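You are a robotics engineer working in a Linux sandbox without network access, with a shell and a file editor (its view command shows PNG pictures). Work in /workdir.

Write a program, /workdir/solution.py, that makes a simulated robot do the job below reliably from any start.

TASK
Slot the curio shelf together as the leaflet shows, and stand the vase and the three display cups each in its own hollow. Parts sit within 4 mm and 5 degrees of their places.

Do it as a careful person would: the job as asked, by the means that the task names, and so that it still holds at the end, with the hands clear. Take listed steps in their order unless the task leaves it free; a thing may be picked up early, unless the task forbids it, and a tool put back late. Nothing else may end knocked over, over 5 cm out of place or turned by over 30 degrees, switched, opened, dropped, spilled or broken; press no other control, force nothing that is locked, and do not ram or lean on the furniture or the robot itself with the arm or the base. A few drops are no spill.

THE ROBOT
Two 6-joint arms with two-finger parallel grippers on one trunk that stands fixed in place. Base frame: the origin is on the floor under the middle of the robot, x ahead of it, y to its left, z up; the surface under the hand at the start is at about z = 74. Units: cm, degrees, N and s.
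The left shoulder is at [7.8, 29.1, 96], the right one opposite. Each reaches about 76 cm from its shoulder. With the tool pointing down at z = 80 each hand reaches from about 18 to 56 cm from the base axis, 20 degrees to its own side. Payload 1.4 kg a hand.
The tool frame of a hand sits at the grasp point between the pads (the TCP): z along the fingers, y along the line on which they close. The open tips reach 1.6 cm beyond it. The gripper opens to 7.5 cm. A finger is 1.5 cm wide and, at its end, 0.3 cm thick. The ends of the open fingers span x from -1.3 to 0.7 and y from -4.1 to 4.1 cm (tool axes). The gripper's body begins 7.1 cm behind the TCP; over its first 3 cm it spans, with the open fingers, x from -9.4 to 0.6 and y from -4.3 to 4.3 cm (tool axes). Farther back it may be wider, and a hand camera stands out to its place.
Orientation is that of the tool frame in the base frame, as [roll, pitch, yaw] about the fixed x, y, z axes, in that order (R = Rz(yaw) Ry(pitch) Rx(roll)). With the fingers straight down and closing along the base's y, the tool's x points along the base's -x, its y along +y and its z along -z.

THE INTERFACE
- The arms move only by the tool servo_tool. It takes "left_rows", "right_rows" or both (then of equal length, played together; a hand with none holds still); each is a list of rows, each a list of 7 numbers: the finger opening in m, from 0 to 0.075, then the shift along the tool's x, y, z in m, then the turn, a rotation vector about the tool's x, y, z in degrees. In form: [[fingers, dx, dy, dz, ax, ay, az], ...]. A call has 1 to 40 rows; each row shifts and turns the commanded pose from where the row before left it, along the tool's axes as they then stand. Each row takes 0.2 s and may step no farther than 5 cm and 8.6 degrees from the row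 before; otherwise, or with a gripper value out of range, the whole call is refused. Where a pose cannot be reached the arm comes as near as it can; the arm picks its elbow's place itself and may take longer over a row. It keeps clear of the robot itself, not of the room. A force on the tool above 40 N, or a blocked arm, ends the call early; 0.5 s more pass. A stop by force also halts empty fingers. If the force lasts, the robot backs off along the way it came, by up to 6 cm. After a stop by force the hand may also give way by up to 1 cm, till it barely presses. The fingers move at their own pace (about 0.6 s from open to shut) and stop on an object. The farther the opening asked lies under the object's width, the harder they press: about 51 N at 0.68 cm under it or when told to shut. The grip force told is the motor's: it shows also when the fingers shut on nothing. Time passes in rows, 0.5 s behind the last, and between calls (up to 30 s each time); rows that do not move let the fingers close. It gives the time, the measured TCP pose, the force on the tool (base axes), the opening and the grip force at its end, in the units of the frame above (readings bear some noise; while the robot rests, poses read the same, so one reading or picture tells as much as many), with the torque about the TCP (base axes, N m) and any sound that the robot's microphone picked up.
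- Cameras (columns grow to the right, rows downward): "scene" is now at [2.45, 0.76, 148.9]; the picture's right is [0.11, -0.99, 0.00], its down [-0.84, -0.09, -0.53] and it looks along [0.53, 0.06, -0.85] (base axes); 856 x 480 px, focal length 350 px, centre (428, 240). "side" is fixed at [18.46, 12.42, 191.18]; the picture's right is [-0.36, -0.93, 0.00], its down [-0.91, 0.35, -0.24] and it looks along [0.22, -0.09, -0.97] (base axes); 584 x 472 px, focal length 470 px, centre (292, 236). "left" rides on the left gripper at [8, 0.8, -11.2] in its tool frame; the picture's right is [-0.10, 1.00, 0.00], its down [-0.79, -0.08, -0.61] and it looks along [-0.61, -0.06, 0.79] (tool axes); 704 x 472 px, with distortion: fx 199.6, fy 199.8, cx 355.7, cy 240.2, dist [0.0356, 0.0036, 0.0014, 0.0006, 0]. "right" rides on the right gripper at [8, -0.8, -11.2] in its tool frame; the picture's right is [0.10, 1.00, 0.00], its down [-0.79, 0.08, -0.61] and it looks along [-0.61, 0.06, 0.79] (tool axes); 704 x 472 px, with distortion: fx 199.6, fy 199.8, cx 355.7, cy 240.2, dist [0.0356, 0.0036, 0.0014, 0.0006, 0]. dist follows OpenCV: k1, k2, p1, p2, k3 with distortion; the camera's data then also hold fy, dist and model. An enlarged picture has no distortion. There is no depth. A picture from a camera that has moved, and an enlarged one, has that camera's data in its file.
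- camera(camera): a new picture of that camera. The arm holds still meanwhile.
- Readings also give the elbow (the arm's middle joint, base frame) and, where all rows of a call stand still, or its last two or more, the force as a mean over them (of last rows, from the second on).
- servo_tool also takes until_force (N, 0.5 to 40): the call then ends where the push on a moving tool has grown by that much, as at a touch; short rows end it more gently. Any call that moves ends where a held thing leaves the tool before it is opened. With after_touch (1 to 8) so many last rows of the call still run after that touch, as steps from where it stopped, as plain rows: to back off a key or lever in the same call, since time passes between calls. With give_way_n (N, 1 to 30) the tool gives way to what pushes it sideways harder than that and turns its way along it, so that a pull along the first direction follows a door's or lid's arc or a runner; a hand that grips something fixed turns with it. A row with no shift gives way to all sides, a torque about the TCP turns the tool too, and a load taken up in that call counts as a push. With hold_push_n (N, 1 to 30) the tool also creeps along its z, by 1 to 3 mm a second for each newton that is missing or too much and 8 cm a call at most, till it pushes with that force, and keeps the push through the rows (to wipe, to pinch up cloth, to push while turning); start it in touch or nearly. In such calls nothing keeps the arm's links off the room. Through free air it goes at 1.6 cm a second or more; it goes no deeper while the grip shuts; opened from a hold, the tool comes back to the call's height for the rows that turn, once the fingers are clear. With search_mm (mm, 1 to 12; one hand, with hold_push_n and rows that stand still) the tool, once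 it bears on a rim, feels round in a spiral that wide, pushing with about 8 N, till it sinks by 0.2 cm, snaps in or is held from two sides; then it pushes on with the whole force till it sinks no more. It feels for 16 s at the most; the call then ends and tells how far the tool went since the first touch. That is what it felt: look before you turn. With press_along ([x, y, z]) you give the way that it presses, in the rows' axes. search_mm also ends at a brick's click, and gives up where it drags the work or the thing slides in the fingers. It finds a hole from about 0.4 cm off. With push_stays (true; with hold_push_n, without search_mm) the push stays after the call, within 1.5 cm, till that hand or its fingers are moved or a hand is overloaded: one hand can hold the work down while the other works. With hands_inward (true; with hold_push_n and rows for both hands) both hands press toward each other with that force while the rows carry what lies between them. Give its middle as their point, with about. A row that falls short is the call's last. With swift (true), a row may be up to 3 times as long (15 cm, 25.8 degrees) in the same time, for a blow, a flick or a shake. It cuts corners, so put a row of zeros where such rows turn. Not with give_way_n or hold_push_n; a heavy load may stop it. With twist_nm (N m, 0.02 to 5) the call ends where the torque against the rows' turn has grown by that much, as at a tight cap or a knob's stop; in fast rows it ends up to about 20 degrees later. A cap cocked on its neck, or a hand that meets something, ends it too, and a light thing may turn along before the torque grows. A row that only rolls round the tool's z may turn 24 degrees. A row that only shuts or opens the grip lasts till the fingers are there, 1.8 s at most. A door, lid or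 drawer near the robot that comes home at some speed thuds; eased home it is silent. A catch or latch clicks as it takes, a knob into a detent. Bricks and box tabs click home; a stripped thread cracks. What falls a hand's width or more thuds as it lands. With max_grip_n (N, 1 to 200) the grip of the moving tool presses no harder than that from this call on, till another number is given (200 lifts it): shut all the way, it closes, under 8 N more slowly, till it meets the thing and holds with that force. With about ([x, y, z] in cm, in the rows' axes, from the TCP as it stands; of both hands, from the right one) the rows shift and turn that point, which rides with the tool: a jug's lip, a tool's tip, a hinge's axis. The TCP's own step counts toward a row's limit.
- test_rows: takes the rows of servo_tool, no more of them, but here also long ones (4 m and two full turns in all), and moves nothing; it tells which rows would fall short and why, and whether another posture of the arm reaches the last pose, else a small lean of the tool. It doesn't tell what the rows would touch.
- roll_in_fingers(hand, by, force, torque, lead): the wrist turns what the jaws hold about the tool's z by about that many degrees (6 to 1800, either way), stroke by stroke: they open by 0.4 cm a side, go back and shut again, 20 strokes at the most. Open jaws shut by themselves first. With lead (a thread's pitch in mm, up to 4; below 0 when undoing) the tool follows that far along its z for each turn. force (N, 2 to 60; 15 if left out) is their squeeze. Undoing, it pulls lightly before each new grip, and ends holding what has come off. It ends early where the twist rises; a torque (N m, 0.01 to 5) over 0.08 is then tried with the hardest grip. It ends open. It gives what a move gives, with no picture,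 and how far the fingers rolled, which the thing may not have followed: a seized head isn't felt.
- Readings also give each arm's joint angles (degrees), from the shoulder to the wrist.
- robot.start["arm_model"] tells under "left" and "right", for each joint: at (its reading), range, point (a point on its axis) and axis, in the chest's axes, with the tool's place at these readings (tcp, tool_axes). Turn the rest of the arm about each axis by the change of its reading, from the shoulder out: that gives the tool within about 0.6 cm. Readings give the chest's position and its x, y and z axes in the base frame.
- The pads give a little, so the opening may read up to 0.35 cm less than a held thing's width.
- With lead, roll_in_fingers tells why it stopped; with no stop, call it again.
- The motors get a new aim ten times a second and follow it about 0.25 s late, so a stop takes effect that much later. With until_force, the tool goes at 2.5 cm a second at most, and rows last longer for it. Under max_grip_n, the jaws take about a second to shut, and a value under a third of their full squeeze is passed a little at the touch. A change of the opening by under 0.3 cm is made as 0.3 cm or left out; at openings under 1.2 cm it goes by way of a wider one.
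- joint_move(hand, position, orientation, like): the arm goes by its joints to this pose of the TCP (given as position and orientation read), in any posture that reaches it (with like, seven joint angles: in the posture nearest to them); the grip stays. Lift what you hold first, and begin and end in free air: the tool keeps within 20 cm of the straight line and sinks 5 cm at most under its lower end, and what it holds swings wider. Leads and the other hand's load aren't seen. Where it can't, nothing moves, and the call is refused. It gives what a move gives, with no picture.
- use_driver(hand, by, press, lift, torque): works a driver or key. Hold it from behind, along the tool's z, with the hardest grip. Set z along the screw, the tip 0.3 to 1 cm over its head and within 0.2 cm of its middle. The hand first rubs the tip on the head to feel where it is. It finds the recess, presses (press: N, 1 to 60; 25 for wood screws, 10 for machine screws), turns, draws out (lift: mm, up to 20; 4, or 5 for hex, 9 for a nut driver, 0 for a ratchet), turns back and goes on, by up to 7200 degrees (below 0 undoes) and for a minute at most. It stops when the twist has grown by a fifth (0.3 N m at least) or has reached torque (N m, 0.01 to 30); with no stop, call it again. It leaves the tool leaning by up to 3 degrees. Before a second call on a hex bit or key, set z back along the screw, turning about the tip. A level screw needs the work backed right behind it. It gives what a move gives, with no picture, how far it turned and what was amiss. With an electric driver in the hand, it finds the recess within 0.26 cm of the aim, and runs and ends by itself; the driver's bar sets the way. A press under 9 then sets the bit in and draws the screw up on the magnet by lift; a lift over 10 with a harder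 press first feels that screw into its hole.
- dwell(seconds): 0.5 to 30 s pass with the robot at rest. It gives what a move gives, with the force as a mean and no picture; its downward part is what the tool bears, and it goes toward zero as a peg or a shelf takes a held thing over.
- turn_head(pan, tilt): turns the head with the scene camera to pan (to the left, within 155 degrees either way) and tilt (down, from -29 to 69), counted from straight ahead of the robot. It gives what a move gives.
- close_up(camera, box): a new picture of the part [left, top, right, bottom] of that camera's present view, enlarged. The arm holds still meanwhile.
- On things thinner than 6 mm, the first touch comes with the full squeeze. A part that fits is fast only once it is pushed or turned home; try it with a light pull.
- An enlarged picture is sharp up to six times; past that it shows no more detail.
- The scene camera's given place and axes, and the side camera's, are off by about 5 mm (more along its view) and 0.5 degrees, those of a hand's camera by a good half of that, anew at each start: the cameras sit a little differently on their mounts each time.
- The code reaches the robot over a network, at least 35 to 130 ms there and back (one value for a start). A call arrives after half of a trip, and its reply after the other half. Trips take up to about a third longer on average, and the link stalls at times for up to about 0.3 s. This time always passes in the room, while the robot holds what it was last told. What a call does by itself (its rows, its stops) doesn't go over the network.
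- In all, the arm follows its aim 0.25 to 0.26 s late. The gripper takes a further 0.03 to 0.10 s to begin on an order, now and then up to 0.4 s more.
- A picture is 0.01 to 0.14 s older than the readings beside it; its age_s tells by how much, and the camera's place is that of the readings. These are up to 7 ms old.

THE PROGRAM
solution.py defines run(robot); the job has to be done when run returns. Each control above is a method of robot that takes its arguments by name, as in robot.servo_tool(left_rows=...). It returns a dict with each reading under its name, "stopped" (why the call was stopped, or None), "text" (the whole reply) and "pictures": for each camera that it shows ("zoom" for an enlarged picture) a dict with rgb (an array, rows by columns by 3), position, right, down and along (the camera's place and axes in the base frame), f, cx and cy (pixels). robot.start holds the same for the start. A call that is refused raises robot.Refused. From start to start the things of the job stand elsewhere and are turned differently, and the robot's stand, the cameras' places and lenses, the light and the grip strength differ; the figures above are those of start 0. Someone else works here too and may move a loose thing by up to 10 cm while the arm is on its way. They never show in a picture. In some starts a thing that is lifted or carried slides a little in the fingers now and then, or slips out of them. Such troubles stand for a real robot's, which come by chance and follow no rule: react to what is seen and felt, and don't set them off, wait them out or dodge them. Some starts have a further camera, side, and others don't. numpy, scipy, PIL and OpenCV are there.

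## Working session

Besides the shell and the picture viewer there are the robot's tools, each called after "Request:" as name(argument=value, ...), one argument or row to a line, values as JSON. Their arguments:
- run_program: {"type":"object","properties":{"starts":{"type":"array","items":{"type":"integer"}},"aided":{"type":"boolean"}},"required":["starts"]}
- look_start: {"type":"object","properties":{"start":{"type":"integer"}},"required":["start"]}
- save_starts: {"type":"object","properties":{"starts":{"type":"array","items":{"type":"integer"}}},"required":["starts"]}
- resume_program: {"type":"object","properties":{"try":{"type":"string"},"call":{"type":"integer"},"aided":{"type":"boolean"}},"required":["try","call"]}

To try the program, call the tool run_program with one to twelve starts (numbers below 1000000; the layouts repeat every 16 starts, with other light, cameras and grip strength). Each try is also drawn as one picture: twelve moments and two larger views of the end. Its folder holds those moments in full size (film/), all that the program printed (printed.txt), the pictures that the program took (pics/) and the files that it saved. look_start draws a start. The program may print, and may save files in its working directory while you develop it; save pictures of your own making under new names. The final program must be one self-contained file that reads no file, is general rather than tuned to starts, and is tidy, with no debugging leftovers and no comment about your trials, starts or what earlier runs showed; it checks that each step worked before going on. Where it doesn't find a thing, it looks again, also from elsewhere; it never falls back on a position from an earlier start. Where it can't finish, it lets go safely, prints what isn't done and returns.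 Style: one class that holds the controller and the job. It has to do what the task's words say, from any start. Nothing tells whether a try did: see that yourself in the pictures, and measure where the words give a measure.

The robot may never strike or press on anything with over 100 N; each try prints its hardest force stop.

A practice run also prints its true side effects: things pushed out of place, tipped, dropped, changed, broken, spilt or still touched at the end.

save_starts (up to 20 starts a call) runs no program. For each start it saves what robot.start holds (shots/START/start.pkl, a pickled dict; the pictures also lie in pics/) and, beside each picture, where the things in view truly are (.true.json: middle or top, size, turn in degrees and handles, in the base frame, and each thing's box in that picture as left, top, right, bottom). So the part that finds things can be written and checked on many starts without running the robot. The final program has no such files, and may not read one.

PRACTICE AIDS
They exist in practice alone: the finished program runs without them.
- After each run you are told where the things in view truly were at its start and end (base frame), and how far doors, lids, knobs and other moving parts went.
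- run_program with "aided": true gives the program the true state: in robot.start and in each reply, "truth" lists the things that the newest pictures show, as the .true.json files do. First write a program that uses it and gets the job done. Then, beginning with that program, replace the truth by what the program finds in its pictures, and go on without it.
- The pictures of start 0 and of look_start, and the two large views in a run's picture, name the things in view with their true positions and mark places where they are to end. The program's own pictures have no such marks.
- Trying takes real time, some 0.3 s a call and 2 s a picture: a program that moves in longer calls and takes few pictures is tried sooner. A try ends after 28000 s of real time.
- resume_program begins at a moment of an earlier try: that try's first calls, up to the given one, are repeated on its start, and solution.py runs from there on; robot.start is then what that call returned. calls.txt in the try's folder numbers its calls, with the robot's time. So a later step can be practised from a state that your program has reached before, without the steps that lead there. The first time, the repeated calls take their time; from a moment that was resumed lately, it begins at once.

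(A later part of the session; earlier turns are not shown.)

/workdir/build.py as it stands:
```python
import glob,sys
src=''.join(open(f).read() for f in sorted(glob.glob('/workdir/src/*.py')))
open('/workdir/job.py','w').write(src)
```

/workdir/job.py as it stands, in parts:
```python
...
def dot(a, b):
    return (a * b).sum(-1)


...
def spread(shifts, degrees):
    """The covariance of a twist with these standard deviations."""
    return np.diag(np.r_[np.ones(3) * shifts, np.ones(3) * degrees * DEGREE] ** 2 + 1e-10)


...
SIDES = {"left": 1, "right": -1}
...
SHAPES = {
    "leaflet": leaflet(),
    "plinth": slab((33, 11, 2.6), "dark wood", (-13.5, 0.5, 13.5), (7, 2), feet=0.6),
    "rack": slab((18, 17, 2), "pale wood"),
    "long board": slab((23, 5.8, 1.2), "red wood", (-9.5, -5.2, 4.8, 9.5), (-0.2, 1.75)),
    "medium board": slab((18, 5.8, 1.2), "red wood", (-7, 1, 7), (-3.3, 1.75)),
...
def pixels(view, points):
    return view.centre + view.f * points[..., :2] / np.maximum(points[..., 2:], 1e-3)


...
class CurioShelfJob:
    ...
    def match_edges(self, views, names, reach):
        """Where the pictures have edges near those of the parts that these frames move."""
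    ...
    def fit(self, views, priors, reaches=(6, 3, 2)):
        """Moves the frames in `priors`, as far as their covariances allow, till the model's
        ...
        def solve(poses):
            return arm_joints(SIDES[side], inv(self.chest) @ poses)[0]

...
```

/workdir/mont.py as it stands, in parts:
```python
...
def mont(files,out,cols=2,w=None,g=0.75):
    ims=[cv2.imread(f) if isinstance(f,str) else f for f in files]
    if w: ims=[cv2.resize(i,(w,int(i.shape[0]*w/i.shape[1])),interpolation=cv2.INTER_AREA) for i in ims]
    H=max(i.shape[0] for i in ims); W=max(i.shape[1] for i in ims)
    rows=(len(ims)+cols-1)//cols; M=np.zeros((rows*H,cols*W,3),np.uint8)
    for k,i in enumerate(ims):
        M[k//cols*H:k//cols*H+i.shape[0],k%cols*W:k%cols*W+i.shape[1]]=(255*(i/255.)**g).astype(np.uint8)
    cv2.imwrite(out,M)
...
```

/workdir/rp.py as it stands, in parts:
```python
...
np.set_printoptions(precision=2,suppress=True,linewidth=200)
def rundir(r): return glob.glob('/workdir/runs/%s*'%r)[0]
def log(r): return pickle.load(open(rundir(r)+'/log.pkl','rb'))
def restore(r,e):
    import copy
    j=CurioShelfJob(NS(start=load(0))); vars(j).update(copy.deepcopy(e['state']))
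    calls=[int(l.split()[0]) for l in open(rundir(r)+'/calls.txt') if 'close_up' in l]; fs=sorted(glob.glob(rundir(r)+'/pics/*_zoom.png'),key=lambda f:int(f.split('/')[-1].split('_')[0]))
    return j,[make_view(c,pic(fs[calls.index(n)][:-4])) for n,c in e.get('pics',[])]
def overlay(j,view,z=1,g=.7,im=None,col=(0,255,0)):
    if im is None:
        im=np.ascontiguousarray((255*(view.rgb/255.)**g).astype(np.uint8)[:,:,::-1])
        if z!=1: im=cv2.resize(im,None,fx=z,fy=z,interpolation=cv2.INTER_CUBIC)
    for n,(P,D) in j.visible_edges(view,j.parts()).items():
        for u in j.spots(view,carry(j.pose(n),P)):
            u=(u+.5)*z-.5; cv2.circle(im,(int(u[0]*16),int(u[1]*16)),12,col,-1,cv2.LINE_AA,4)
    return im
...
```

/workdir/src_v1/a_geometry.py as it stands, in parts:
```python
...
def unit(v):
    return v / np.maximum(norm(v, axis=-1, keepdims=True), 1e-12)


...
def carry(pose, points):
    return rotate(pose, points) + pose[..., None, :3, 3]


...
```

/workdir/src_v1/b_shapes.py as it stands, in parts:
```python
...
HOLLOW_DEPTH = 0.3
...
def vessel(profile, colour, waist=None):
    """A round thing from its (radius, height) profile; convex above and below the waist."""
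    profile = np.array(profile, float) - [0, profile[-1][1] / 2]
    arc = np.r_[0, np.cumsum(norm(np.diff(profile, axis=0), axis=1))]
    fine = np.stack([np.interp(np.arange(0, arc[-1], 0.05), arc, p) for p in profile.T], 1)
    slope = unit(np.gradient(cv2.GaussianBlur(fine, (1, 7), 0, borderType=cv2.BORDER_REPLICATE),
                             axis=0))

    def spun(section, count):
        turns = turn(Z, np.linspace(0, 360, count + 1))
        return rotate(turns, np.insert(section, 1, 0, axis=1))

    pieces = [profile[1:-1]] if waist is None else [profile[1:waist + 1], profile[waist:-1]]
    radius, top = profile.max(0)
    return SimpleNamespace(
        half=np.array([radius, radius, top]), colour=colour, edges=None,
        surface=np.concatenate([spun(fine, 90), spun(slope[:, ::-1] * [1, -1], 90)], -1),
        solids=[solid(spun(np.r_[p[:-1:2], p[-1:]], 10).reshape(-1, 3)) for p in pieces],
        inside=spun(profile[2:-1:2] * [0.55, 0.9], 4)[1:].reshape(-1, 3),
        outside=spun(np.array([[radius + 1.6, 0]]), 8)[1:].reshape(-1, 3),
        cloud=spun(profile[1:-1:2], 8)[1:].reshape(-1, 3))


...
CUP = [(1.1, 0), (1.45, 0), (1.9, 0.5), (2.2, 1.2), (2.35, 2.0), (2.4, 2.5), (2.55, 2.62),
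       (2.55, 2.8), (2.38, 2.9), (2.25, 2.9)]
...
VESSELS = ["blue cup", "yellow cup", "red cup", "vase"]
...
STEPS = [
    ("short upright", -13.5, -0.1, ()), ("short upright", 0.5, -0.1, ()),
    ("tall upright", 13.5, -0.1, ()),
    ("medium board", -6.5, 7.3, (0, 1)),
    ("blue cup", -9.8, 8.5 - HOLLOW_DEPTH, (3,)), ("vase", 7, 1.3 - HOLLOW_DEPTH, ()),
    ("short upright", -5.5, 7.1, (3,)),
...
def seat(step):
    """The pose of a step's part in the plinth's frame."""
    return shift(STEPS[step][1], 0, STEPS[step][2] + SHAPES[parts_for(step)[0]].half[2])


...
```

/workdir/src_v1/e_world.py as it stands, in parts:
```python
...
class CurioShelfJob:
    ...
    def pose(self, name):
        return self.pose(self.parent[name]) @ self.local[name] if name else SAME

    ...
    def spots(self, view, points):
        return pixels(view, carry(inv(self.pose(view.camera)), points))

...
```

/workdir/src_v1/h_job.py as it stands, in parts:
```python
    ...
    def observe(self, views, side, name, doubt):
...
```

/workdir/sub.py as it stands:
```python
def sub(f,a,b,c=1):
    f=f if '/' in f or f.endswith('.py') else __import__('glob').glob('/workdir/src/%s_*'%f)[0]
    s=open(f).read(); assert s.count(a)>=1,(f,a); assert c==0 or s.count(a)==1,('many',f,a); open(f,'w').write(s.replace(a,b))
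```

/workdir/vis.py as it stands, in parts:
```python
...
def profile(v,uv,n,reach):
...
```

```bash
cd /workdir && cat > sl.py <<'E'
"""compact log: python sl.py RUN from to"""
import sys,glob,re
L=open(glob.glob('/workdir/runs/%s*'%sys.argv[1])[0]+'/log.txt').read().replace('\n        miss',' | miss').split('\n'); on=False
for l in L:
    m=re.match(r'\[(\d+) ',l)
    if m: on=int(sys.argv[2])<=int(m[1])<=int(sys.argv[3])
    if on:
        l=re.sub(r'^\[(\d+) \d+s\]',r'\1',l); l=re.sub(r' +',' ',l); l=re.sub(r'(?<![\d])0\.','.',l).replace('[ ','[').replace(' ]',']')
        l=re.sub(r'look (\w) [a-z ]+\d? ag',r'\1',l); print(l[:230])
E
python sl.py 015 276 403
```

```text
276 SURVEY 1s missing [] built 8 off {}
276 TAKE left yellow cup w 5.1 at [-.52 . 1.25] q [-4. 64. 68. . 84. -2.]
278 l .80/.83 hand [-.18 -.15 .15] .5° part [-.02 -.01 -.] .0°
280 l .71/.80 hand [-.09 .01 .09] .5° part [.01 -.03 .] .0°
282 l .60/.56 hand [-.13 .36 -.14] .6° part [-.07 -.03 .] .0°
283 width 4.88 19.6
285 l .40/.55 hand [-.23 -.1 -.01] .4° part [-.58 -. .85] 1.2°
285 PLACE left yellow cup 8
288 l .32/.76 hand [-.34 -.09 .04] .5° part [.07 .06 -.12] .1° err [.81 .65 .08] | miss .70 above [3.82 3.82] lean 1.1 at [-.24 -.69 3.82]
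291 l .25/.76 hand [-.02 .01 .01] .0° part [.07 -.02 -.03] .4° err [.84 .53 .04] | miss .08 above [1.08 1.08] lean .7 at [-.01 -.1 1.08]
294 l .29/.77 hand [.04 -.06 .12] .1° part [.02 -.01 -.02] .4° err [.78 .57 .03] | miss .12 above [.36 .36] lean 1.9 at [.06 .04 .36]
297 l .32/.80 hand [.15 .32 -.14] .3° part [-.03 -.02 .01] .5° err [.91 .66 -.02] | miss .52 above [.31 .31] lean 1.9 at [.14 .45 .31]
301 l .32/.75 hand [-.21 -.29 -.01] .3° part [-.01 -.01 .01] .2° err [.9 .6 -.01] | miss .54 above [1.03 1.03] lean .5 at [.08 -.52 1.03]
304 l .34/.75 hand [. -. .08] .1° part [-.02 -.01 .03] .0° err [.93 .65 .03] | miss .17 above [1.37 1.37] lean .7 at [.1 .12 1.37]
307 l .47/.76 hand [.01 -.03 .01] .1° part [.03 .02 .17] 3.5° err [.99 .81 -.13] | miss .10 above [.9 .9] lean 3.4 at [-.09 .02 .9]
310 l .42/.76 hand [-.03 .03 -.03] .1° part [-.05 . .1] 4.0° err [1.03 .89 -.23] | miss .42 above [.92 .92] lean 4.2 at [.19 .25 .91]
313 l .35/.78 hand [-. -.01 .07] .2° part [. .01 .15] 1.6° err [1.06 .92 -.41] | miss .11 above [.82 .82] lean 1.7 at [-.03 -.06 .82]
316 l .39/.76 hand [.1 .06 -.06] .3° part [.52 -.04 -2.57] 8.6° err [.03 -.92 .94] | miss 1.94 above [1.4 1.4] lean 7.4 at [-.96 -1.9 1.39]
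Setback: the yellow cup doesn't go into its place.
322 SURVEY 1s missing [] built 8 off {'yellow cup': [-1.1, -.4, .6]}
322 PLACE left yellow cup 8
325 l .42/.75 hand [-.47 -.12 -.06] .5° part [-.09 -.13 .06] .1° err [.22 -.81 1.07] | miss 1.06 above [2.02 2.02] lean 1.2 at [.36 -.99 2.02]
328 l .40/.76 hand [-.08 -.03 .03] .4° part [.18 .1 -.12] .6° err [.01 -1.08 1.02] | miss .56 above [1.42 1.42] lean .6 at [.17 -.52 1.42]
331 l .46/.75 hand [.01 .01 .03] .1° part [.09 .03 .02] 18.1° err [.01 -1.1 .98] | miss .16 above [1.67 1.67] lean 16.9 at [.09 .25 1.61]
334 l .34/.74 hand [-.61 -.24 .01] 1.8° part [-.65 .04 2.27] .6° err [.94 .35 .07] | miss 2.18 above [.43 .43] lean 3.6 at [1.67 1.27 .43]
337 l .24/.78 hand [.31 .18 -.01] 1.1° part [. -.02 -.02] .1° err [.95 .69 -.06] | miss 1.16 above [.37 .37] lean 3.1 at [-1.1 .17 .37]
340 l .40/.78 hand [. -.04 .05] .2° part [-.19 -. .55] 9.7° err [1.22 1.15 -.2] | miss .72 above [.66 .66] lean 9.0 at [.15 .47 .64]
343 l .43/.76 hand [-.21 -.01 .] .1° part [.06 . -.02] .4° err [1.14 1.17 -.44] | miss .24 above [1.02 1.02] lean .1 at [.18 -.15 1.02]
346 l .38/.75 hand [.02 -.02 .04] .1° part [.02 -.03 -.02] .1° err [1.19 1.07 -.47] | miss .23 above [.58 .58] lean .3 at [.03 -.22 .58]
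Setback: the yellow cup doesn't go into its place.
352 SURVEY 1s missing [] built 8 off {'yellow cup': [1.7, -.4, .1]}
352 PLACE left yellow cup 8
355 l .33/.77 hand [-.21 . .02] .3° part [-.01 -.01 -.08] .3° err [1.11 1.09 -.45] | miss .83 above [3.02 3.02] lean .4 at [-.13 -.81 3.02]
358 l .33/.76 hand [-.01 -.01 .02] .1° part [-.01 -.04 .08] .2° err [1.18 1.09 -.46] | miss .26 above [1. 1.] lean .2 at [.23 -.12 1.]
361 l .33/.77 hand [-.1 -.07 -.02] .4° part [.03 .03 -.03] .1° err [1.13 1.02 -.4] | miss .21 above [.54 .54] lean .2 at [-.2 -.05 .54]
364 l .33/.78 hand [.01 .03 .07] .1° part [.05 .03 -.09] .1° err [1.07 .98 -.36] | miss .07 above [1.39 1.39] lean .5 at [.05 -.05 1.39]
367 l .34/.77 hand [-.01 .04 -.08] .1° part [. -.01 .01] .3° err [1.1 .92 -.36] | miss .16 above [-.03 -.03] lean .8 at [.1 .09 -.03]
371 l .65/.81 hand [.1 .13 -.09] .2° part [-.92 -.82 .22] 1.9° err [.19 .08 -.11] | miss 1.21 above [.22 .22] lean 1.0 at [-.91 -.83 .22]
Setback: the yellow cup doesn't sit right.
378 SURVEY 1s missing [] built 8 off {}
378 TAKE left yellow cup w 5.1 at [-.26 -.45 1.25] q [29. 33. 84. 15. 96. 8.]
380 l .56/.77 hand [-.3 -.12 -.02] .4° part [-.03 . .01] .0°
382 l .58/.78 hand [-.06 .01 .03] .2° part [.01 . .01] .1°
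384 l .57/.75 hand [.07 .07 .04] .3° part [-.01 .01 .02] .0°
 ** call 385 display cup at [55.5 3.9 92.5] 146.0 nearest known [56.1 3.7 92.5]
385 width 4.82 19.5
387 l .57/.77 hand [-.09 -.05 -.2] .5° part [-.05 .02 -.13] .2°
387 PLACE left yellow cup 8
390 l .67/.78 hand [-.1 -.01 .19] .4° part [-. -.09 -.03] .3° err [.11 -.18 .05] | miss .61 above [3.71 3.71] lean .4 at [.08 -.61 3.71]
393 l .61/.79 hand [.14 .04 -.08] .6° part [.09 .03 -.1] .1° err [.01 -.1 .04] | miss .16 above [.97 .97] lean .6 at [-.14 -.05 .97]
396 l .60/.79 hand [.01 -.02 .02] .1° part [. -. -.06] .2° err [.01 -.19 .08] | miss .05 above [.81 .81] lean .4 at [-. .05 .81]
399 l .61/.76 hand [.01 .06 .04] .3° part [.12 -.02 -.07] .2° err [-.15 -.29 .03] | miss .12 above [.04 .04] lean .5 at [-.12 -. .04]
403 l .67/.78 hand [.13 .19 -.1] .4° part [-.11 -.09 -.01] 3.8° err [-.01 -.2 -.02] | miss .06 above [.01 .01] lean 1.4 at [-.05 -.07 .01]
403 placed; real 1369s robot 1242s
```

```bash
cd /workdir && cat > t11.py <<'E'
"""zoomed crops around the looked-at part: python t11.py RUN n.. [z=3] [new] -> v/a.png"""
from rp import *
r=sys.argv[1]; ims=[]; ims2=[]; o=dict(a.split('=') for a in sys.argv if '=' in a); z=float(o.get('z',2)); W,H=int(o.get('w',190)),int(o.get('h',190))
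for e in log(r):
    if 'pics' in e and str(e['n']) in sys.argv[2:]:
        j,views=restore(r,e); name=e['args'][1]
        if 'new' in sys.argv: j.observe(views,*e['args'])
        else: j.local=e['after']
        for v,L in zip(views,(ims,ims2)):
            im=overlay(j,v,z=z,g=.6); c=j.spots(v,j.pose(name)[None,:3,3])[0]*z
            im=cv2.getRectSubPix(im,(2*W,2*H),(round(c[0]),round(c[1]))); im=np.ascontiguousarray(im if v.camera=='scene' else im[::-1,::-1]); cv2.putText(im,str(e['n']),(5,20),0,.7,(0,255,255),2); L.append(im)
mont(ims+ims2,'v/a.png',cols=int(o.get('c',4)),g=1)
E
python t11.py 015 150 152 280 282 285 288 387 396 z=2.5
```

```text
(no output)
```

View /workdir/v/a.png

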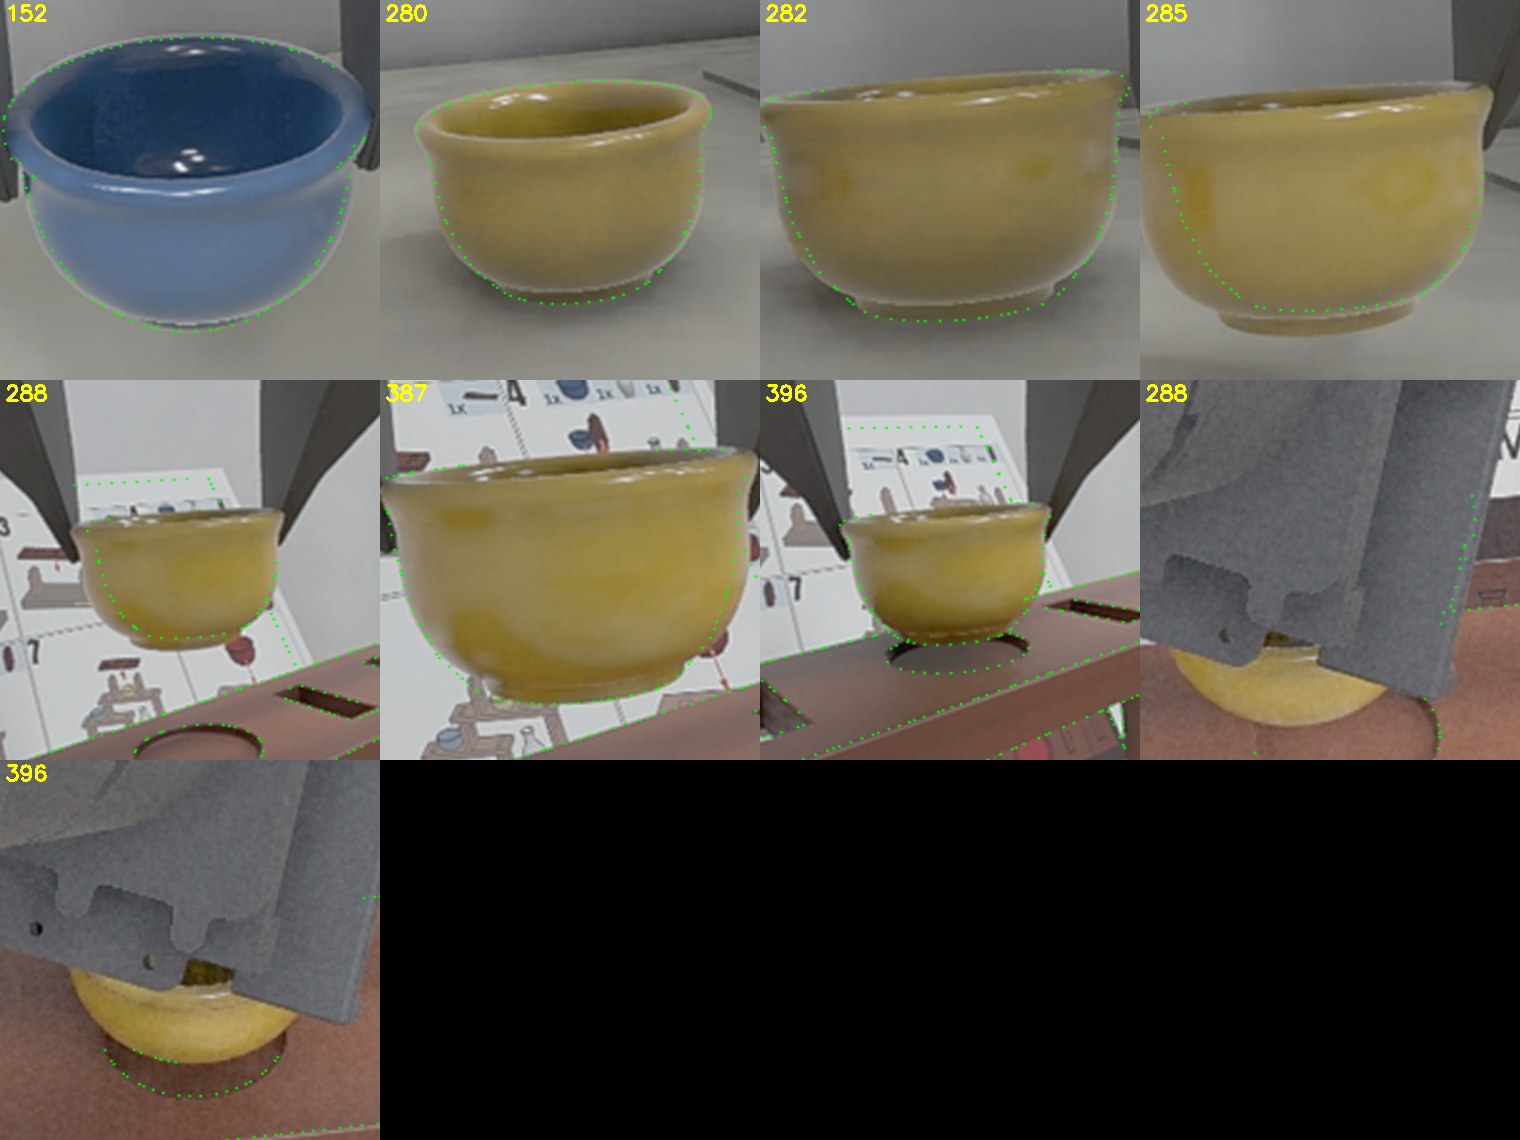

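```bash
cd /workdir && cat > t14.py <<'E'
from rp import *
r='015'; ims=[]
for e in log(r):
    if 'pics' in e and e['n'] in (387,526,179,176):
        j,views=restore(r,e); name=e['args'][1]; j.local=e['after']; v=views[0]
        P=j.pose(name); eye=carry(inv(P),j.pose(v.camera)[None,:3,3])[0]; ex=unit(np.cross(Z,eye)); print(e['n'],name,eye,norm(eye))
        s=110 if 'cup' in name else 70; W,H=(6.4,4.2) if 'cup' in name else (6.4,11)
        u,w=np.meshgrid((np.arange(int(W*s))+.5)/s-W/2,H/2-(np.arange(int(H*s))+.5)/s)
        q=j.spots(v,carry(P,(u[...,None]*ex+w[...,None]*Z).reshape(-1,3))).reshape(*u.shape,2).astype(np.float32)
        im=cv2.remap(v.rgb,q,None,cv2.INTER_CUBIC); im=np.ascontiguousarray((255*(im/255.)**.6).astype(np.uint8)[:,:,::-1])
        h=SHAPES[name].half[2]
        for x in np.arange(-3,3.1,.5):
            for z in np.arange(0,2*h+.3,.5): cv2.drawMarker(im,(int((x+W/2)*s),int((H/2-(z-h))*s)),(0,0,255) if x%1==0 and z%1==0 else (255,0,0),0,5)
        ims.append(im)
a=np.vstack([i for i in ims if i.shape[1]>600]); mont([i for i in ims if i.shape[1]<600],'v/b.png',cols=2,g=1); b=cv2.imread('v/b.png'); b=np.vstack([b,np.zeros((a.shape[0]-b.shape[0],b.shape[1],3),np.uint8)]); cv2.imwrite('v/a.png',np.hstack([a,b]))
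E
python t14.py
```

```text
176 vase [-10.13  10.02   6.04] 15.47314612240073
179 vase [-10.2    9.96   6.18] 15.535393559171188
387 yellow cup [ -7.73 -11.64   2.22] 14.141560405902498
526 red cup [-13.53  -3.79   2.32] 14.240489458777086
```

View /workdir/v/a.png

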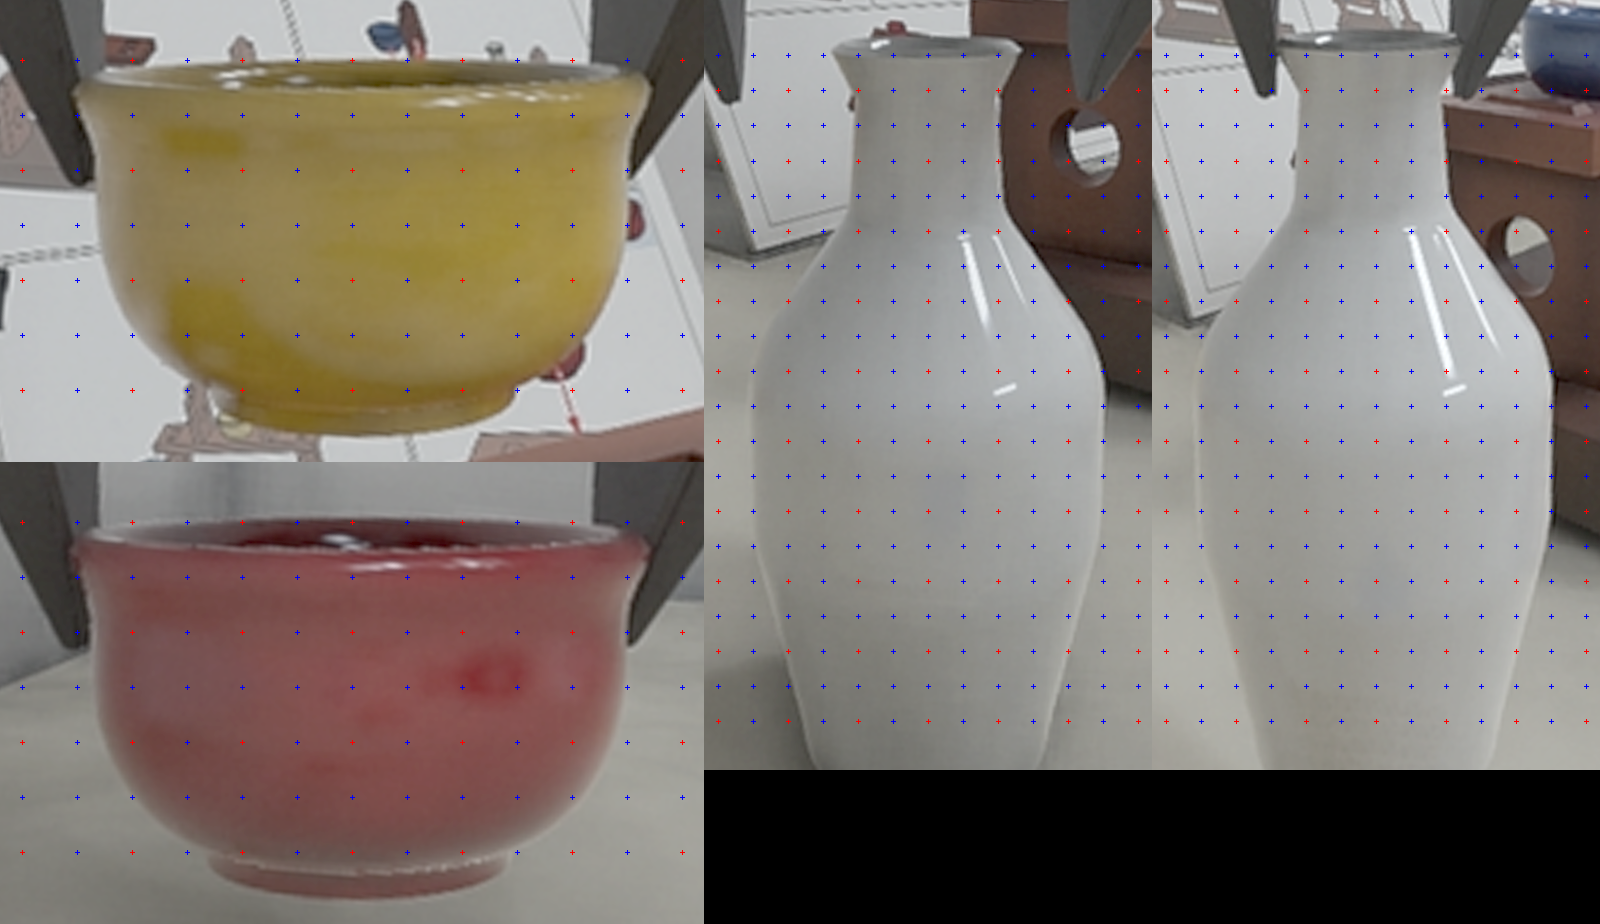

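```bash
cd /workdir && python - <<'E'
s=open('src/b_shapes.py').read()
s=s.replace("profile = np.array(profile, float) - [0, profile[-1][1] / 2]","profile = np.array(profile, float) - [0, np.max(profile, 0)[1] / 2]")
s=s.replace("np.arange(0, arc[-1], 0.05)","np.arange(0, arc[-1], 0.04)")
i=s.index('CUP = ['); j=s.index('POSTS = ')
s=s[:i]+'''CUP = [(1.1, 0), (1.33, 0), (1.35, 0.22), (1.6, 0.33), (1.95, 0.62), (2.2, 1.05), (2.34, 1.6),
       (2.38, 2.3), (2.53, 2.62), (2.55, 2.78), (2.47, 2.9), (2.33, 2.93), (2.2, 2.83), (2.15, 2.6)]
VASE = [(1.3, 0), (1.6, 0), (1.75, 0.4), (2.1, 1.7), (2.42, 3.1), (2.47, 4.7), (2.2, 5.7), (1.1, 7.3),
        (1.02, 8.2), (1.0, 9.0), (1.28, 9.45), (1.25, 9.6), (1.0, 9.6)]
'''+s[j:]
s=s.replace('waist=6','waist=7')
open('src/b_shapes.py','w').write(s)
E
cat > t15.py <<'E'
from rp import *
import job
kind=sys.argv[1]; names=['vase'] if kind=='vase' else VESSELS[:3]; prof=np.array(VASE if kind=='vase' else CUP,float)
data=[]
for r in sys.argv[2:]:
  for e in log(r):
    if 'pics' in e and not (r=='015' and 283<e['n']<372):
        if e['args'][1] in names or (e['n']%4==0 and any(e['state']['parent'].get(n)=='plinth' for n in names)):
            j,views=restore(r,e); j.local=e['after']; data.append((j,views,e))
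print(len(data))
for it in range(7):
    for n in names: SHAPES[n]=vessel(prof,SHAPES[n].colour,7 if kind=='vase' else None)
    top=prof[:,1].max(); A=[];b=[];W=[]; hit=np.zeros(2)
    arc=np.r_[0,np.cumsum(norm(np.diff(prof,axis=0),axis=1))]; t=np.linspace(0,arc[-1],400); fine=np.stack([np.interp(t,arc,p) for p in prof.T],1)
    tan=unit(np.gradient(fine,axis=0)); nf=tan[:,::-1]*[1,-1]; tn=unit(np.gradient(prof,arc,axis=0))[:,::-1]*[1,-1]
    for j,views,e in data:
        pri={}
        for n in names:
            if j.parent[n] is None: j.local[n][2,3]=74+top/2; pri[n]=spread((.5,.5,0),0)
            elif j.parent[n] in SIDES: pri[n]=spread(.3,1.5)
            else: j.local[n]=seat([k for k,s in enumerate(STEPS) if s[0]==n][0]); pri[n]=spread((.3,.3,0.01),0)
        res=j.fit(views,pri,(4,3))
        for view,part,pts,nor,places,w in j.match_edges(views,names,4):
            rel=inv(j.pose(view.camera))@j.pose(part); seen=carry(rel,pts); sp=pixels(view,seen)
            m=places-dot(sp,nor)[:,None]; hit+=res.hits.get(part,0); w=w/(1+(m/2)**2)**2; k=w.argmax(1); m=m[np.arange(len(m)),k]; w=w.max(1)
            rz=np.c_[norm(pts[:,:2],axis=1),pts[:,2]+top/2]; i=norm(rz[:,None]-fine,axis=-1).argmin(1)
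            n3=np.c_[unit(pts[:,:2])*nf[i,:1],nf[i,1]]; g=dot(pixels(view,carry(rel,pts+.01*n3))-sp,nor)/.01
            B=np.stack([np.interp(t[i],arc,row) for row in np.eye(len(prof))],1)*(nf[i]@tn.T)
            A.append(B*g[:,None]); b.append(m); W.append(w)
    A,b,W=np.vstack(A),np.concatenate(b),np.concatenate(W); d=np.linalg.solve((A.T*W)@A+2e4*np.eye(len(prof)),(A.T*W)@b)
    prof=prof+d[:,None]*tn; prof[:2,1]=0; print(it,'%.3f'%(hit[0]/hit[1]),d)
print([tuple(p) for p in prof.round(2).tolist()])
E
python t15.py cup 015; python t15.py vase 015
```

```text
48
0 0.827 [ 0.    0.01  0.01 -0.    0.01  0.01 -0.    0.   -0.    0.01 -0.01  0.    0.02  0.01]
1 0.849 [ 0.    0.    0.    0.    0.01  0.01  0.    0.   -0.    0.   -0.   -0.    0.01  0.02]
2 0.860 [-0.    0.    0.    0.    0.    0.    0.    0.   -0.    0.   -0.   -0.    0.    0.02]
3 0.863 [ 0.   -0.    0.    0.    0.    0.    0.    0.   -0.    0.   -0.   -0.   -0.    0.02]
4 0.863 [ 0.   -0.    0.    0.    0.    0.    0.    0.   -0.    0.   -0.   -0.   -0.    0.02]
5 0.865 [ 0.    0.    0.    0.    0.    0.    0.    0.   -0.    0.   -0.   -0.   -0.    0.01]
6 0.868 [-0.    0.    0.    0.    0.    0.    0.    0.   -0.    0.   -0.   -0.   -0.    0.01]
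[(1.1, 0.0), (1.34, 0.0), (1.36, 0.21), (1.6, 0.32), (1.96, 0.61), (2.22, 1.04), (2.34, 1.6), (2.4, 2.3), (2.52, 2.62), (2.56, 2.78), (2.46, 2.88), (2.33, 2.92), (2.18, 2.85), (2.06, 2.63)]
27
0 0.760 [ 0.    0.02  0.01 -0.02 -0.01  0.    0.   -0.01  0.    0.01  0.01  0.    0.  ]
1 0.786 [ 0.    0.02  0.   -0.01 -0.    0.    0.   -0.01  0.    0.01  0.01  0.    0.  ]
2 0.790 [ 0.    0.01 -0.   -0.   -0.    0.    0.   -0.01  0.    0.01  0.01  0.    0.  ]
3 0.796 [ 0.    0.01 -0.   -0.   -0.    0.   -0.   -0.01  0.    0.01  0.01  0.    0.  ]
4 0.798 [ 0.    0.01 -0.   -0.   -0.   -0.   -0.   -0.01  0.    0.    0.01  0.    0.  ]
5 0.793 [ 0.    0.01 -0.    0.    0.    0.    0.   -0.01  0.    0.    0.    0.    0.  ]
6 0.796 [ 0.    0.01 -0.    0.    0.    0.   -0.   -0.   -0.    0.    0.   -0.    0.  ]
[(1.3, 0.0), (1.64, 0.0), (1.75, 0.4), (2.07, 1.71), (2.41, 3.1), (2.48, 4.7), (2.2, 5.7), (1.05, 7.29), (1.02, 8.2), (1.03, 8.99), (1.33, 9.46), (1.26, 9.61), (1.0, 9.62)]
```

```bash
cd /workdir && python - <<'E'
from sub import sub
s=open('src/b_shapes.py').read()
i=s.index('CUP = ['); j=s.index('POSTS = ')
s=s[:i]+'''CUP = [(1.1, 0), (1.34, 0), (1.36, 0.21), (1.6, 0.32), (1.96, 0.61), (2.22, 1.04), (2.34, 1.6),
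       (2.4, 2.3), (2.52, 2.62), (2.56, 2.78), (2.46, 2.88), (2.33, 2.92), (2.18, 2.85), (2.08, 2.63)]
VASE = [(1.3, 0), (1.65, 0), (1.75, 0.4), (2.07, 1.71), (2.41, 3.1), (2.48, 4.7), (2.2, 5.7),
        (1.05, 7.3), (1.02, 8.2), (1.03, 9.0), (1.33, 9.46), (1.26, 9.6), (1.0, 9.6)]
'''+s[j:]
s=s.replace('("vase", 7, 1.3 - HOLLOW_DEPTH, ())','("vase", 7, 0.9, ())')
open('src/b_shapes.py','w').write(s)
E
python sl.py 015 19 271 | grep -v SURVEY | cut -c1-175
```

```text
19 l .68/.82 hand [-.18 -.11 -.17] .3° part [-.03 -. -.05] .5°
19 PLACE left short upright 5 0
22 l .80/.92 hand [-.3 .17 .44] 1.1° part [-.03 -.01 .02] .8° err [.04 .02 .02] yaw -.2 | miss .64 above [4.66 4.58] lean 1.6 at [-.23 -.73 4.62]
25 l .78/.92 hand [.05 -.03 -.01] .2° part [.02 .01 -.02] .2° err [-.06 .01 -.04] yaw .5 | miss .13 above [2.17 2.15] lean .4 at [.09 .02 2.16]
28 l .75/.92 hand [.01 .04 .02] .0° part [.01 -.01 .] .3° err [-.01 -.03 -.03] yaw .2 | miss .08 above [1.85 1.88] lean .5 at [-.06 .01 1.87]
31 l .76/.88 hand [.06 .04 -.02] .2° part [-.01 . -.] .3° err [-.04 .04 -.06] yaw .3 | miss .15 above [.02 .06] lean .8 at [-.07 .18 .04]
35 l .79/.92 hand [.1 .13 -.01] .5° part [-.07 -. -.01] .2° err [-.02 -.05 -.01] yaw .1 | miss .07 above [-.01 -.02] lean .1 at [-.07 -. -.01]
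35 placed; real 117s robot 103s
40 TAKE right short upright 4 w 1.2 at [. .52 2.1] q [22. 30. 121. -19. 108. 15.]
42 r .77/.87 hand [-.16 -.29 -.74] 2.2° part [-. .02 .] .1°
44 r .85/.83 hand [.13 -.01 -.02] .1° part [.02 .01 -.] .3°
46 r .88/.82 hand [-.06 .03 .01] .1° part [-. . -.01] .1°
47 width 1.12 51.3
49 r .82/.80 hand [.04 -.01 -.11] .1° part [-. -.03 .07] .6°
49 PLACE right short upright 4 1
52 r .75/.89 hand [-.26 -.16 .12] .3° part [-. -.01 -.01] .3° err [. -.08 .06] yaw .1 | miss .23 above [4.78 4.74] lean .7 at [.08 -.27 4.76]
55 r .79/.90 hand [.08 .09 .] .2° part [-.01 -. -.01] .7° err [-.02 .02 .08] yaw .5 | miss .20 above [1.9 1.85] lean .8 at [. .14 1.88]
58 r .77/.89 hand [-.05 .02 -.01] .1° part [.01 -.01 -.02] .2° err [. -.02 .04] yaw .4 | miss .17 above [1.54 1.54] lean .3 at [.09 -.11 1.54]
61 r .75/.90 hand [. . .04] .1° part [.01 . .01] .5° err [-.06 -.05 .04] yaw -.1 | miss .19 above [2.02 2.06] lean .7 at [-.07 -.12 2.04]
64 r .76/.89 hand [-.01 -. -.05] .1° part [-.01 .01 .] .5° err [-.01 -.04 .01] yaw .1 | miss .28 above [2.34 2.28] lean 1.0 at [-.18 .11 2.31]
67 r .76/.90 hand [-. -.03 .07] .1° part [.01 -. -.] .2° err [-.06 -.05 .02] yaw -.0 | miss .06 above [2.32 2.32] lean .1 at [.05 -.04 2.32]
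70 r .81/.90 hand [.04 .02 .02] .1° part [-. -.01 -.01] .2° err [-.04 .01 .06] yaw .1 | miss .19 above [1.18 1.14] lean .8 at [-.02 .13 1.16]
73 r .78/.88 hand [.01 -.02 -.15] .2° part [-.02 .01 .01] .2° err [-.08 .03 -.01] yaw -.3 | miss .20 above [.1 .07] lean .7 at [-.06 .15 .09]
77 r .82/.90 hand [.26 -.33 -.07] .2° part [-.1 -.04 -.09] 3.9° err [-.11 -.06 -.09] yaw 2.2 | miss .33 above [-.17 .01] lean 3.2 at [-.1 -.04 -.09]
77 placed; real 251s robot 229s
82 TAKE right tall upright w 1.2 at [. .52 5.79] q [3. 16. 115. 7. 92. 4.]
84 r .85/.92 hand [-.23 .14 .25] .5° part [.01 .01 -.] .4°
86 r .89/.91 hand [-.01 .06 .14] .3° part [-.01 . .] .0°
88 r .88/.90 hand [-.02 .02 -.03] .1° part [.02 -. .] .4°
90 r .83/.87 hand [.07 -.07 -.04] .1° part [. -. .01] .1°
91 width 1.16 50.2
93 r .88/.90 hand [-.04 -.05 -.09] .1° part [-.01 .06 .02] .9°
93 PLACE right tall upright 2
96 r .81/.88 hand [-.22 -.02 .1] .1° part [.01 .01 -.01] .2° err [.03 -.05 .15] yaw .9 | miss .24 above [4.66 4.63] lean .4 at [.05 -.3 4.65]
99 r .84/.89 hand [.06 -.01 -.03] .0° part [.01 -.01 -.02] .1° err [-.02 -.04 .15] yaw .9 | miss .02 above [1.95 1.95] lean .2 at [.05 .01 1.95]
102 r .88/.92 hand [-.02 -.05 .09] .1° part [.15 -.01 -.2] 1.9° err [.01 -.09 .33] yaw .1 | miss .10 above [1.2 1.25] lean 1.0 at [.09 .05 1.23]
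105 r .84/.91 hand [.06 -.11 -.21] .2° part [-.02 .02 .05] .2° err [.07 -.04 .13] yaw .1 | miss .11 above [.09 .18] lean 1.5 at [.05 .12 .13]
109 r .80/.91 hand [.07 -.18 -.09] .2° part [.03 . .] .2° err [.07 -.05 .] yaw .0 | miss .06 above [. .] lean .2 at [.03 . .]
109 placed; real 376s robot 345s
114 TAKE left medium board w 5.8 at [-3. . 1.31] q [10. 19. 144. 12. 55. -74.]
116 l .94/.90 hand [.52 .23 .3] 1.1° part [-.01 .05 .] .0°
118 l .93/.87 hand [.18 .19 .08] .5° part [-.03 .02 .] .1°
120 l .93/.90 hand [.03 .06 -.03] .1° part [.02 -.03 .] .0°
121 width 5.68 50.7
123 l .86/.84 hand [-.08 .03 .12] .3° part [.04 -.04 -.] .4°
123 PLACE left medium board 3
126 l .85/.86 hand [.09 -.05 .28] .3° part [-.02 . .01] .2° err [-.03 -.02 .04] yaw .2 | miss .18 above [3.91 3.94] lean .1 at [-.01 -.16 3.93]
129 l .86/.87 hand [-. . .07] .1° part [. -. -.] .1° err [-. . .1] yaw .8 | miss .11 above [2.2 2.18] lean .1 at [-.05 .08 2.19]
132 l .85/.85 hand [-. .01 -.] .1° part [. .02 -.] .1° err [.05 . .07] yaw .8 | miss .08 above [.05 .04] lean .1 at [-.08 -.01 .04]
136 l .90/.84 hand [-.09 -.06 -.19] .2° part [-.04 -. .02] .2° err [-.01 .03 .04] yaw .8 | miss .08 above [.03 .03] lean .1 at [-.07 .01 .03]
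136 placed; real 470s robot 431s
141 TAKE left blue cup w 5.1 at [-.09 -.48 1.44] q [-7. 23. 130. 18. 116. 70.]
143 l .81/.72 hand [-.43 -.78 .06] .5° part [.04 .01 -.] .0°
145 l .76/.69 hand [-.28 -.55 .01] .7° part [.03 .02 -.] .0°
147 l .73/.67 hand [.08 -.03 .09] .2° part [. -. .] .0°
149 l .74/.72 hand [-.07 -.07 .] .4° part [-.01 .02 -.] .0°
150 width 4.95 18.9
152 l .72/.67 hand [.16 .09 .03] .6° part [.05 -.23 -.03] .2°
152 PLACE left blue cup 4
155 l .65/.87 hand [-.23 .03 .1] .4° part [.06 -.01 -.13] .5° err [.01 .05 .06] | miss .83 above [2.89 2.89] lean .9 at [-.06 -.81 2.89]
158 l .66/.85 hand [-.03 -.02 -.04] .1° part [.06 -.03 -.1] .8° err [-.05 -.11 .1] | miss .11 above [1.12 1.12] lean .5 at [.12 .01 1.12]
161 l .73/.85 hand [.03 .02 .06] .1° part [.02 .02 .] .4° err [-.02 -.12 .03] | miss .01 above [.06 .06] lean .5 at [.01 .01 .06]
165 l .69/.86 hand [.03 .05 -.06] .2° part [-.03 .03 .02] .1° err [-.06 -.09 -.] | miss .03 above [.03 .03] lean .1 at [.01 .02 .03]
165 placed; real 575s robot 528s
170 TAKE left vase w 2.6 at [-.55 .46 4.74] q [-17. 22. 123. 2. 51. -39.]
172 l .61/.82 hand [.12 .22 .07] .4° part [.02 -.08 .] .0°
174 l .59/.80 hand [.08 .15 .15] .2° part [-. -.05 -.] .0°
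176 l .66/.79 hand [-.08 .02 -.05] .1° part [.01 .01 .] .0°
177 width 2.61 18.1
179 l .65/.81 hand [. -.02 -.04] .1° part [-.05 .12 .1] .8°
179 PLACE left vase 5
182 l .64/.83 hand [-.21 .01 -.07] .5° part [.03 .06 -.21] .4° err [.05 -.04 -.08] | miss .67 above [3.02 3.02] lean .3 at [-.45 -.52 3.02]
185 l .64/.85 hand [-.05 .03 .1] .3° part [-.04 -.02 -.01] .7° err [. -.06 .04] | miss .05 above [1.14 1.14] lean .5 at [-.01 -.01 1.14]
188 l .74/.86 hand [-.05 -.03 -.07] .2° part [-.08 -.02 .05] 1.1° err [.13 -.03 .07] | miss .21 above [-.03 -.03] lean .9 at [.03 .14 -.03]
192 l .68/.86 hand [.25 .32 -.13] .3° part [-. .09 -.09] 3.4° err [.11 .02 .01] | miss .34 above [-.09 -.09] lean 3.1 at [-. .09 -.09]
192 placed; real 669s robot 614s
197 TAKE left short upright 3 w 5.8 at [1.43 . 2.39] q [45. 59. 76. -9. 48. -21.]
199 l .78/.82 hand [.36 .1 -.47] 1.0° part [.02 .02 .02] .1°
201 l .81/.91 hand [.02 .06 -.] .1° part [.02 -. -.01] .1°
203 l .88/.86 hand [.05 -.01 .04] .2° part [.02 -. -.01] .1°
204 width 5.68 51.0
206 l .76/.82 hand [-.01 .05 -.2] .2° part [-.12 -.11 .03] 1.4°
206 PLACE left short upright 3 6
209 l .72/.83 hand [.1 -.18 .08] .1° part [-.06 -.01 .13] .6° err [.08 . .01] yaw .6 | miss .54 above [5.11 5.06] lean 1.4 at [.43 .06 5.09]
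212 l .78/.84 hand [.07 .02 -.08] .1° part [.03 -. .01] 1.1° err [.07 .01 -.04] yaw .2 | miss .14 above [2.06 2.07] lean .9 at [.01 -.09 2.06]
215 l .77/.85 hand [-.03 -.02 -.] .2° part [-. -. .] .1° err [.03 .06 .03] yaw -.2 | miss .04 above [1.93 1.94] lean .2 at [-.01 .05 1.93]
218 l .71/.83 hand [-. .03 -.02] .0° part [-.03 . -.02] .1° err [-. .02 .03] yaw -.2 | miss .04 above [.01 .] lean .2 at [-.03 .02 .01]
222 l .80/.83 hand [. -.01 -.06] .2° part [-.02 -. -.] .2° err [.01 -. .02] yaw -.2 | miss .03 above [. .] lean .0 at [-.02 . .]
222 placed; real 774s robot 711s
227 TAKE left long board w 5.8 at [3.49 . 1.33] q [29. 43. 96. 34. 77. -53.]
229 l .93/.89 hand [.21 .39 .1] .4° part [-. -. -.] .1°
231 l .93/.89 hand [.07 .01 .02] .2° part [.02 -.02 -.] .1°
233 l .93/.89 hand [-.13 .13 -.09] .1° part [-.02 .01 -.] .1°
234 width 5.74 50.9
236 l .92/.86 hand [.02 -.06 -.11] .2° part [. -.28 .04] 1.4°
236 HANDOVER long board [29.74 -13.68 102.95] cost 4.8
237 TAKE right long board w 1.2 at [-2.14 -1.9 .] q [68. -30. 131. 47. 122. -100.]
240 r .82/.81 hand [.24 -.17 .2] .3° part [.09 .09 .02] .4°
242 r .87/.82 hand [.02 -.04 -.] .1° part [.04 -. .02] .4°
244 r .79/.81 hand [.03 .05 -.1] .2° part [-. -.02 -.02] .3°
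245 width 1.16 51.0
249 r .83/.78 hand [-.01 -.09 -.02] .2° part [. -.02 .1] 1.1°
249 PLACE right long board 7
252 r .80/.76 hand [.26 -.31 -.24] .8° part [-.12 -.02 -.15] 1.3° err [.01 -.08 .04] yaw .4 | miss .64 above [3.39 3.08] lean 1.3 at [.55 -.06 3.23]
255 r .80/.77 hand [.03 .05 .04] .1° part [.01 -.01 -.03] .2° err [. -.11 .07] yaw .7 | miss .26 above [1.99 1.94] lean .2 at [-.08 -.2 1.97]
258 r .78/.77 hand [-.02 -. -.03] .0° part [-. . .01] .2° err [.03 -.15 .06] yaw .5 | miss .15 above [2.21 2.3] lean .5 at [-.01 .07 2.26]
261 r .80/.77 hand [.07 -.03 -.03] .2° part [.02 -. .] .2° err [.03 -.05 .1] yaw .7 | miss .11 above [1.83 1.76] lean .2 at [-.04 .06 1.79]
264 r .77/.75 hand [-.07 -.01 .] .1° part [-.01 . .02] .2° err [.11 -.07 .09] yaw .3 | miss .36 above [1.31 1.46] lean 2.1 at [-.03 .23 1.38]
267 r .81/.77 hand [-.04 -.04 -.03] .3° part [.01 .01 -.01] .1° err [.02 -.15 .11] yaw .7 | miss .08 above [.17 .05] lean 1.0 at [-.02 -.04 .11]
271 r .81/.80 hand [.23 -.24 -.15] .2° part [. .03 .01] .4° err [.04 -.07 .01] yaw 1.1 | miss .04 above [.02 -.] lean .4 at [.02 .02 .01]
271 placed; real 967s robot 890s
```

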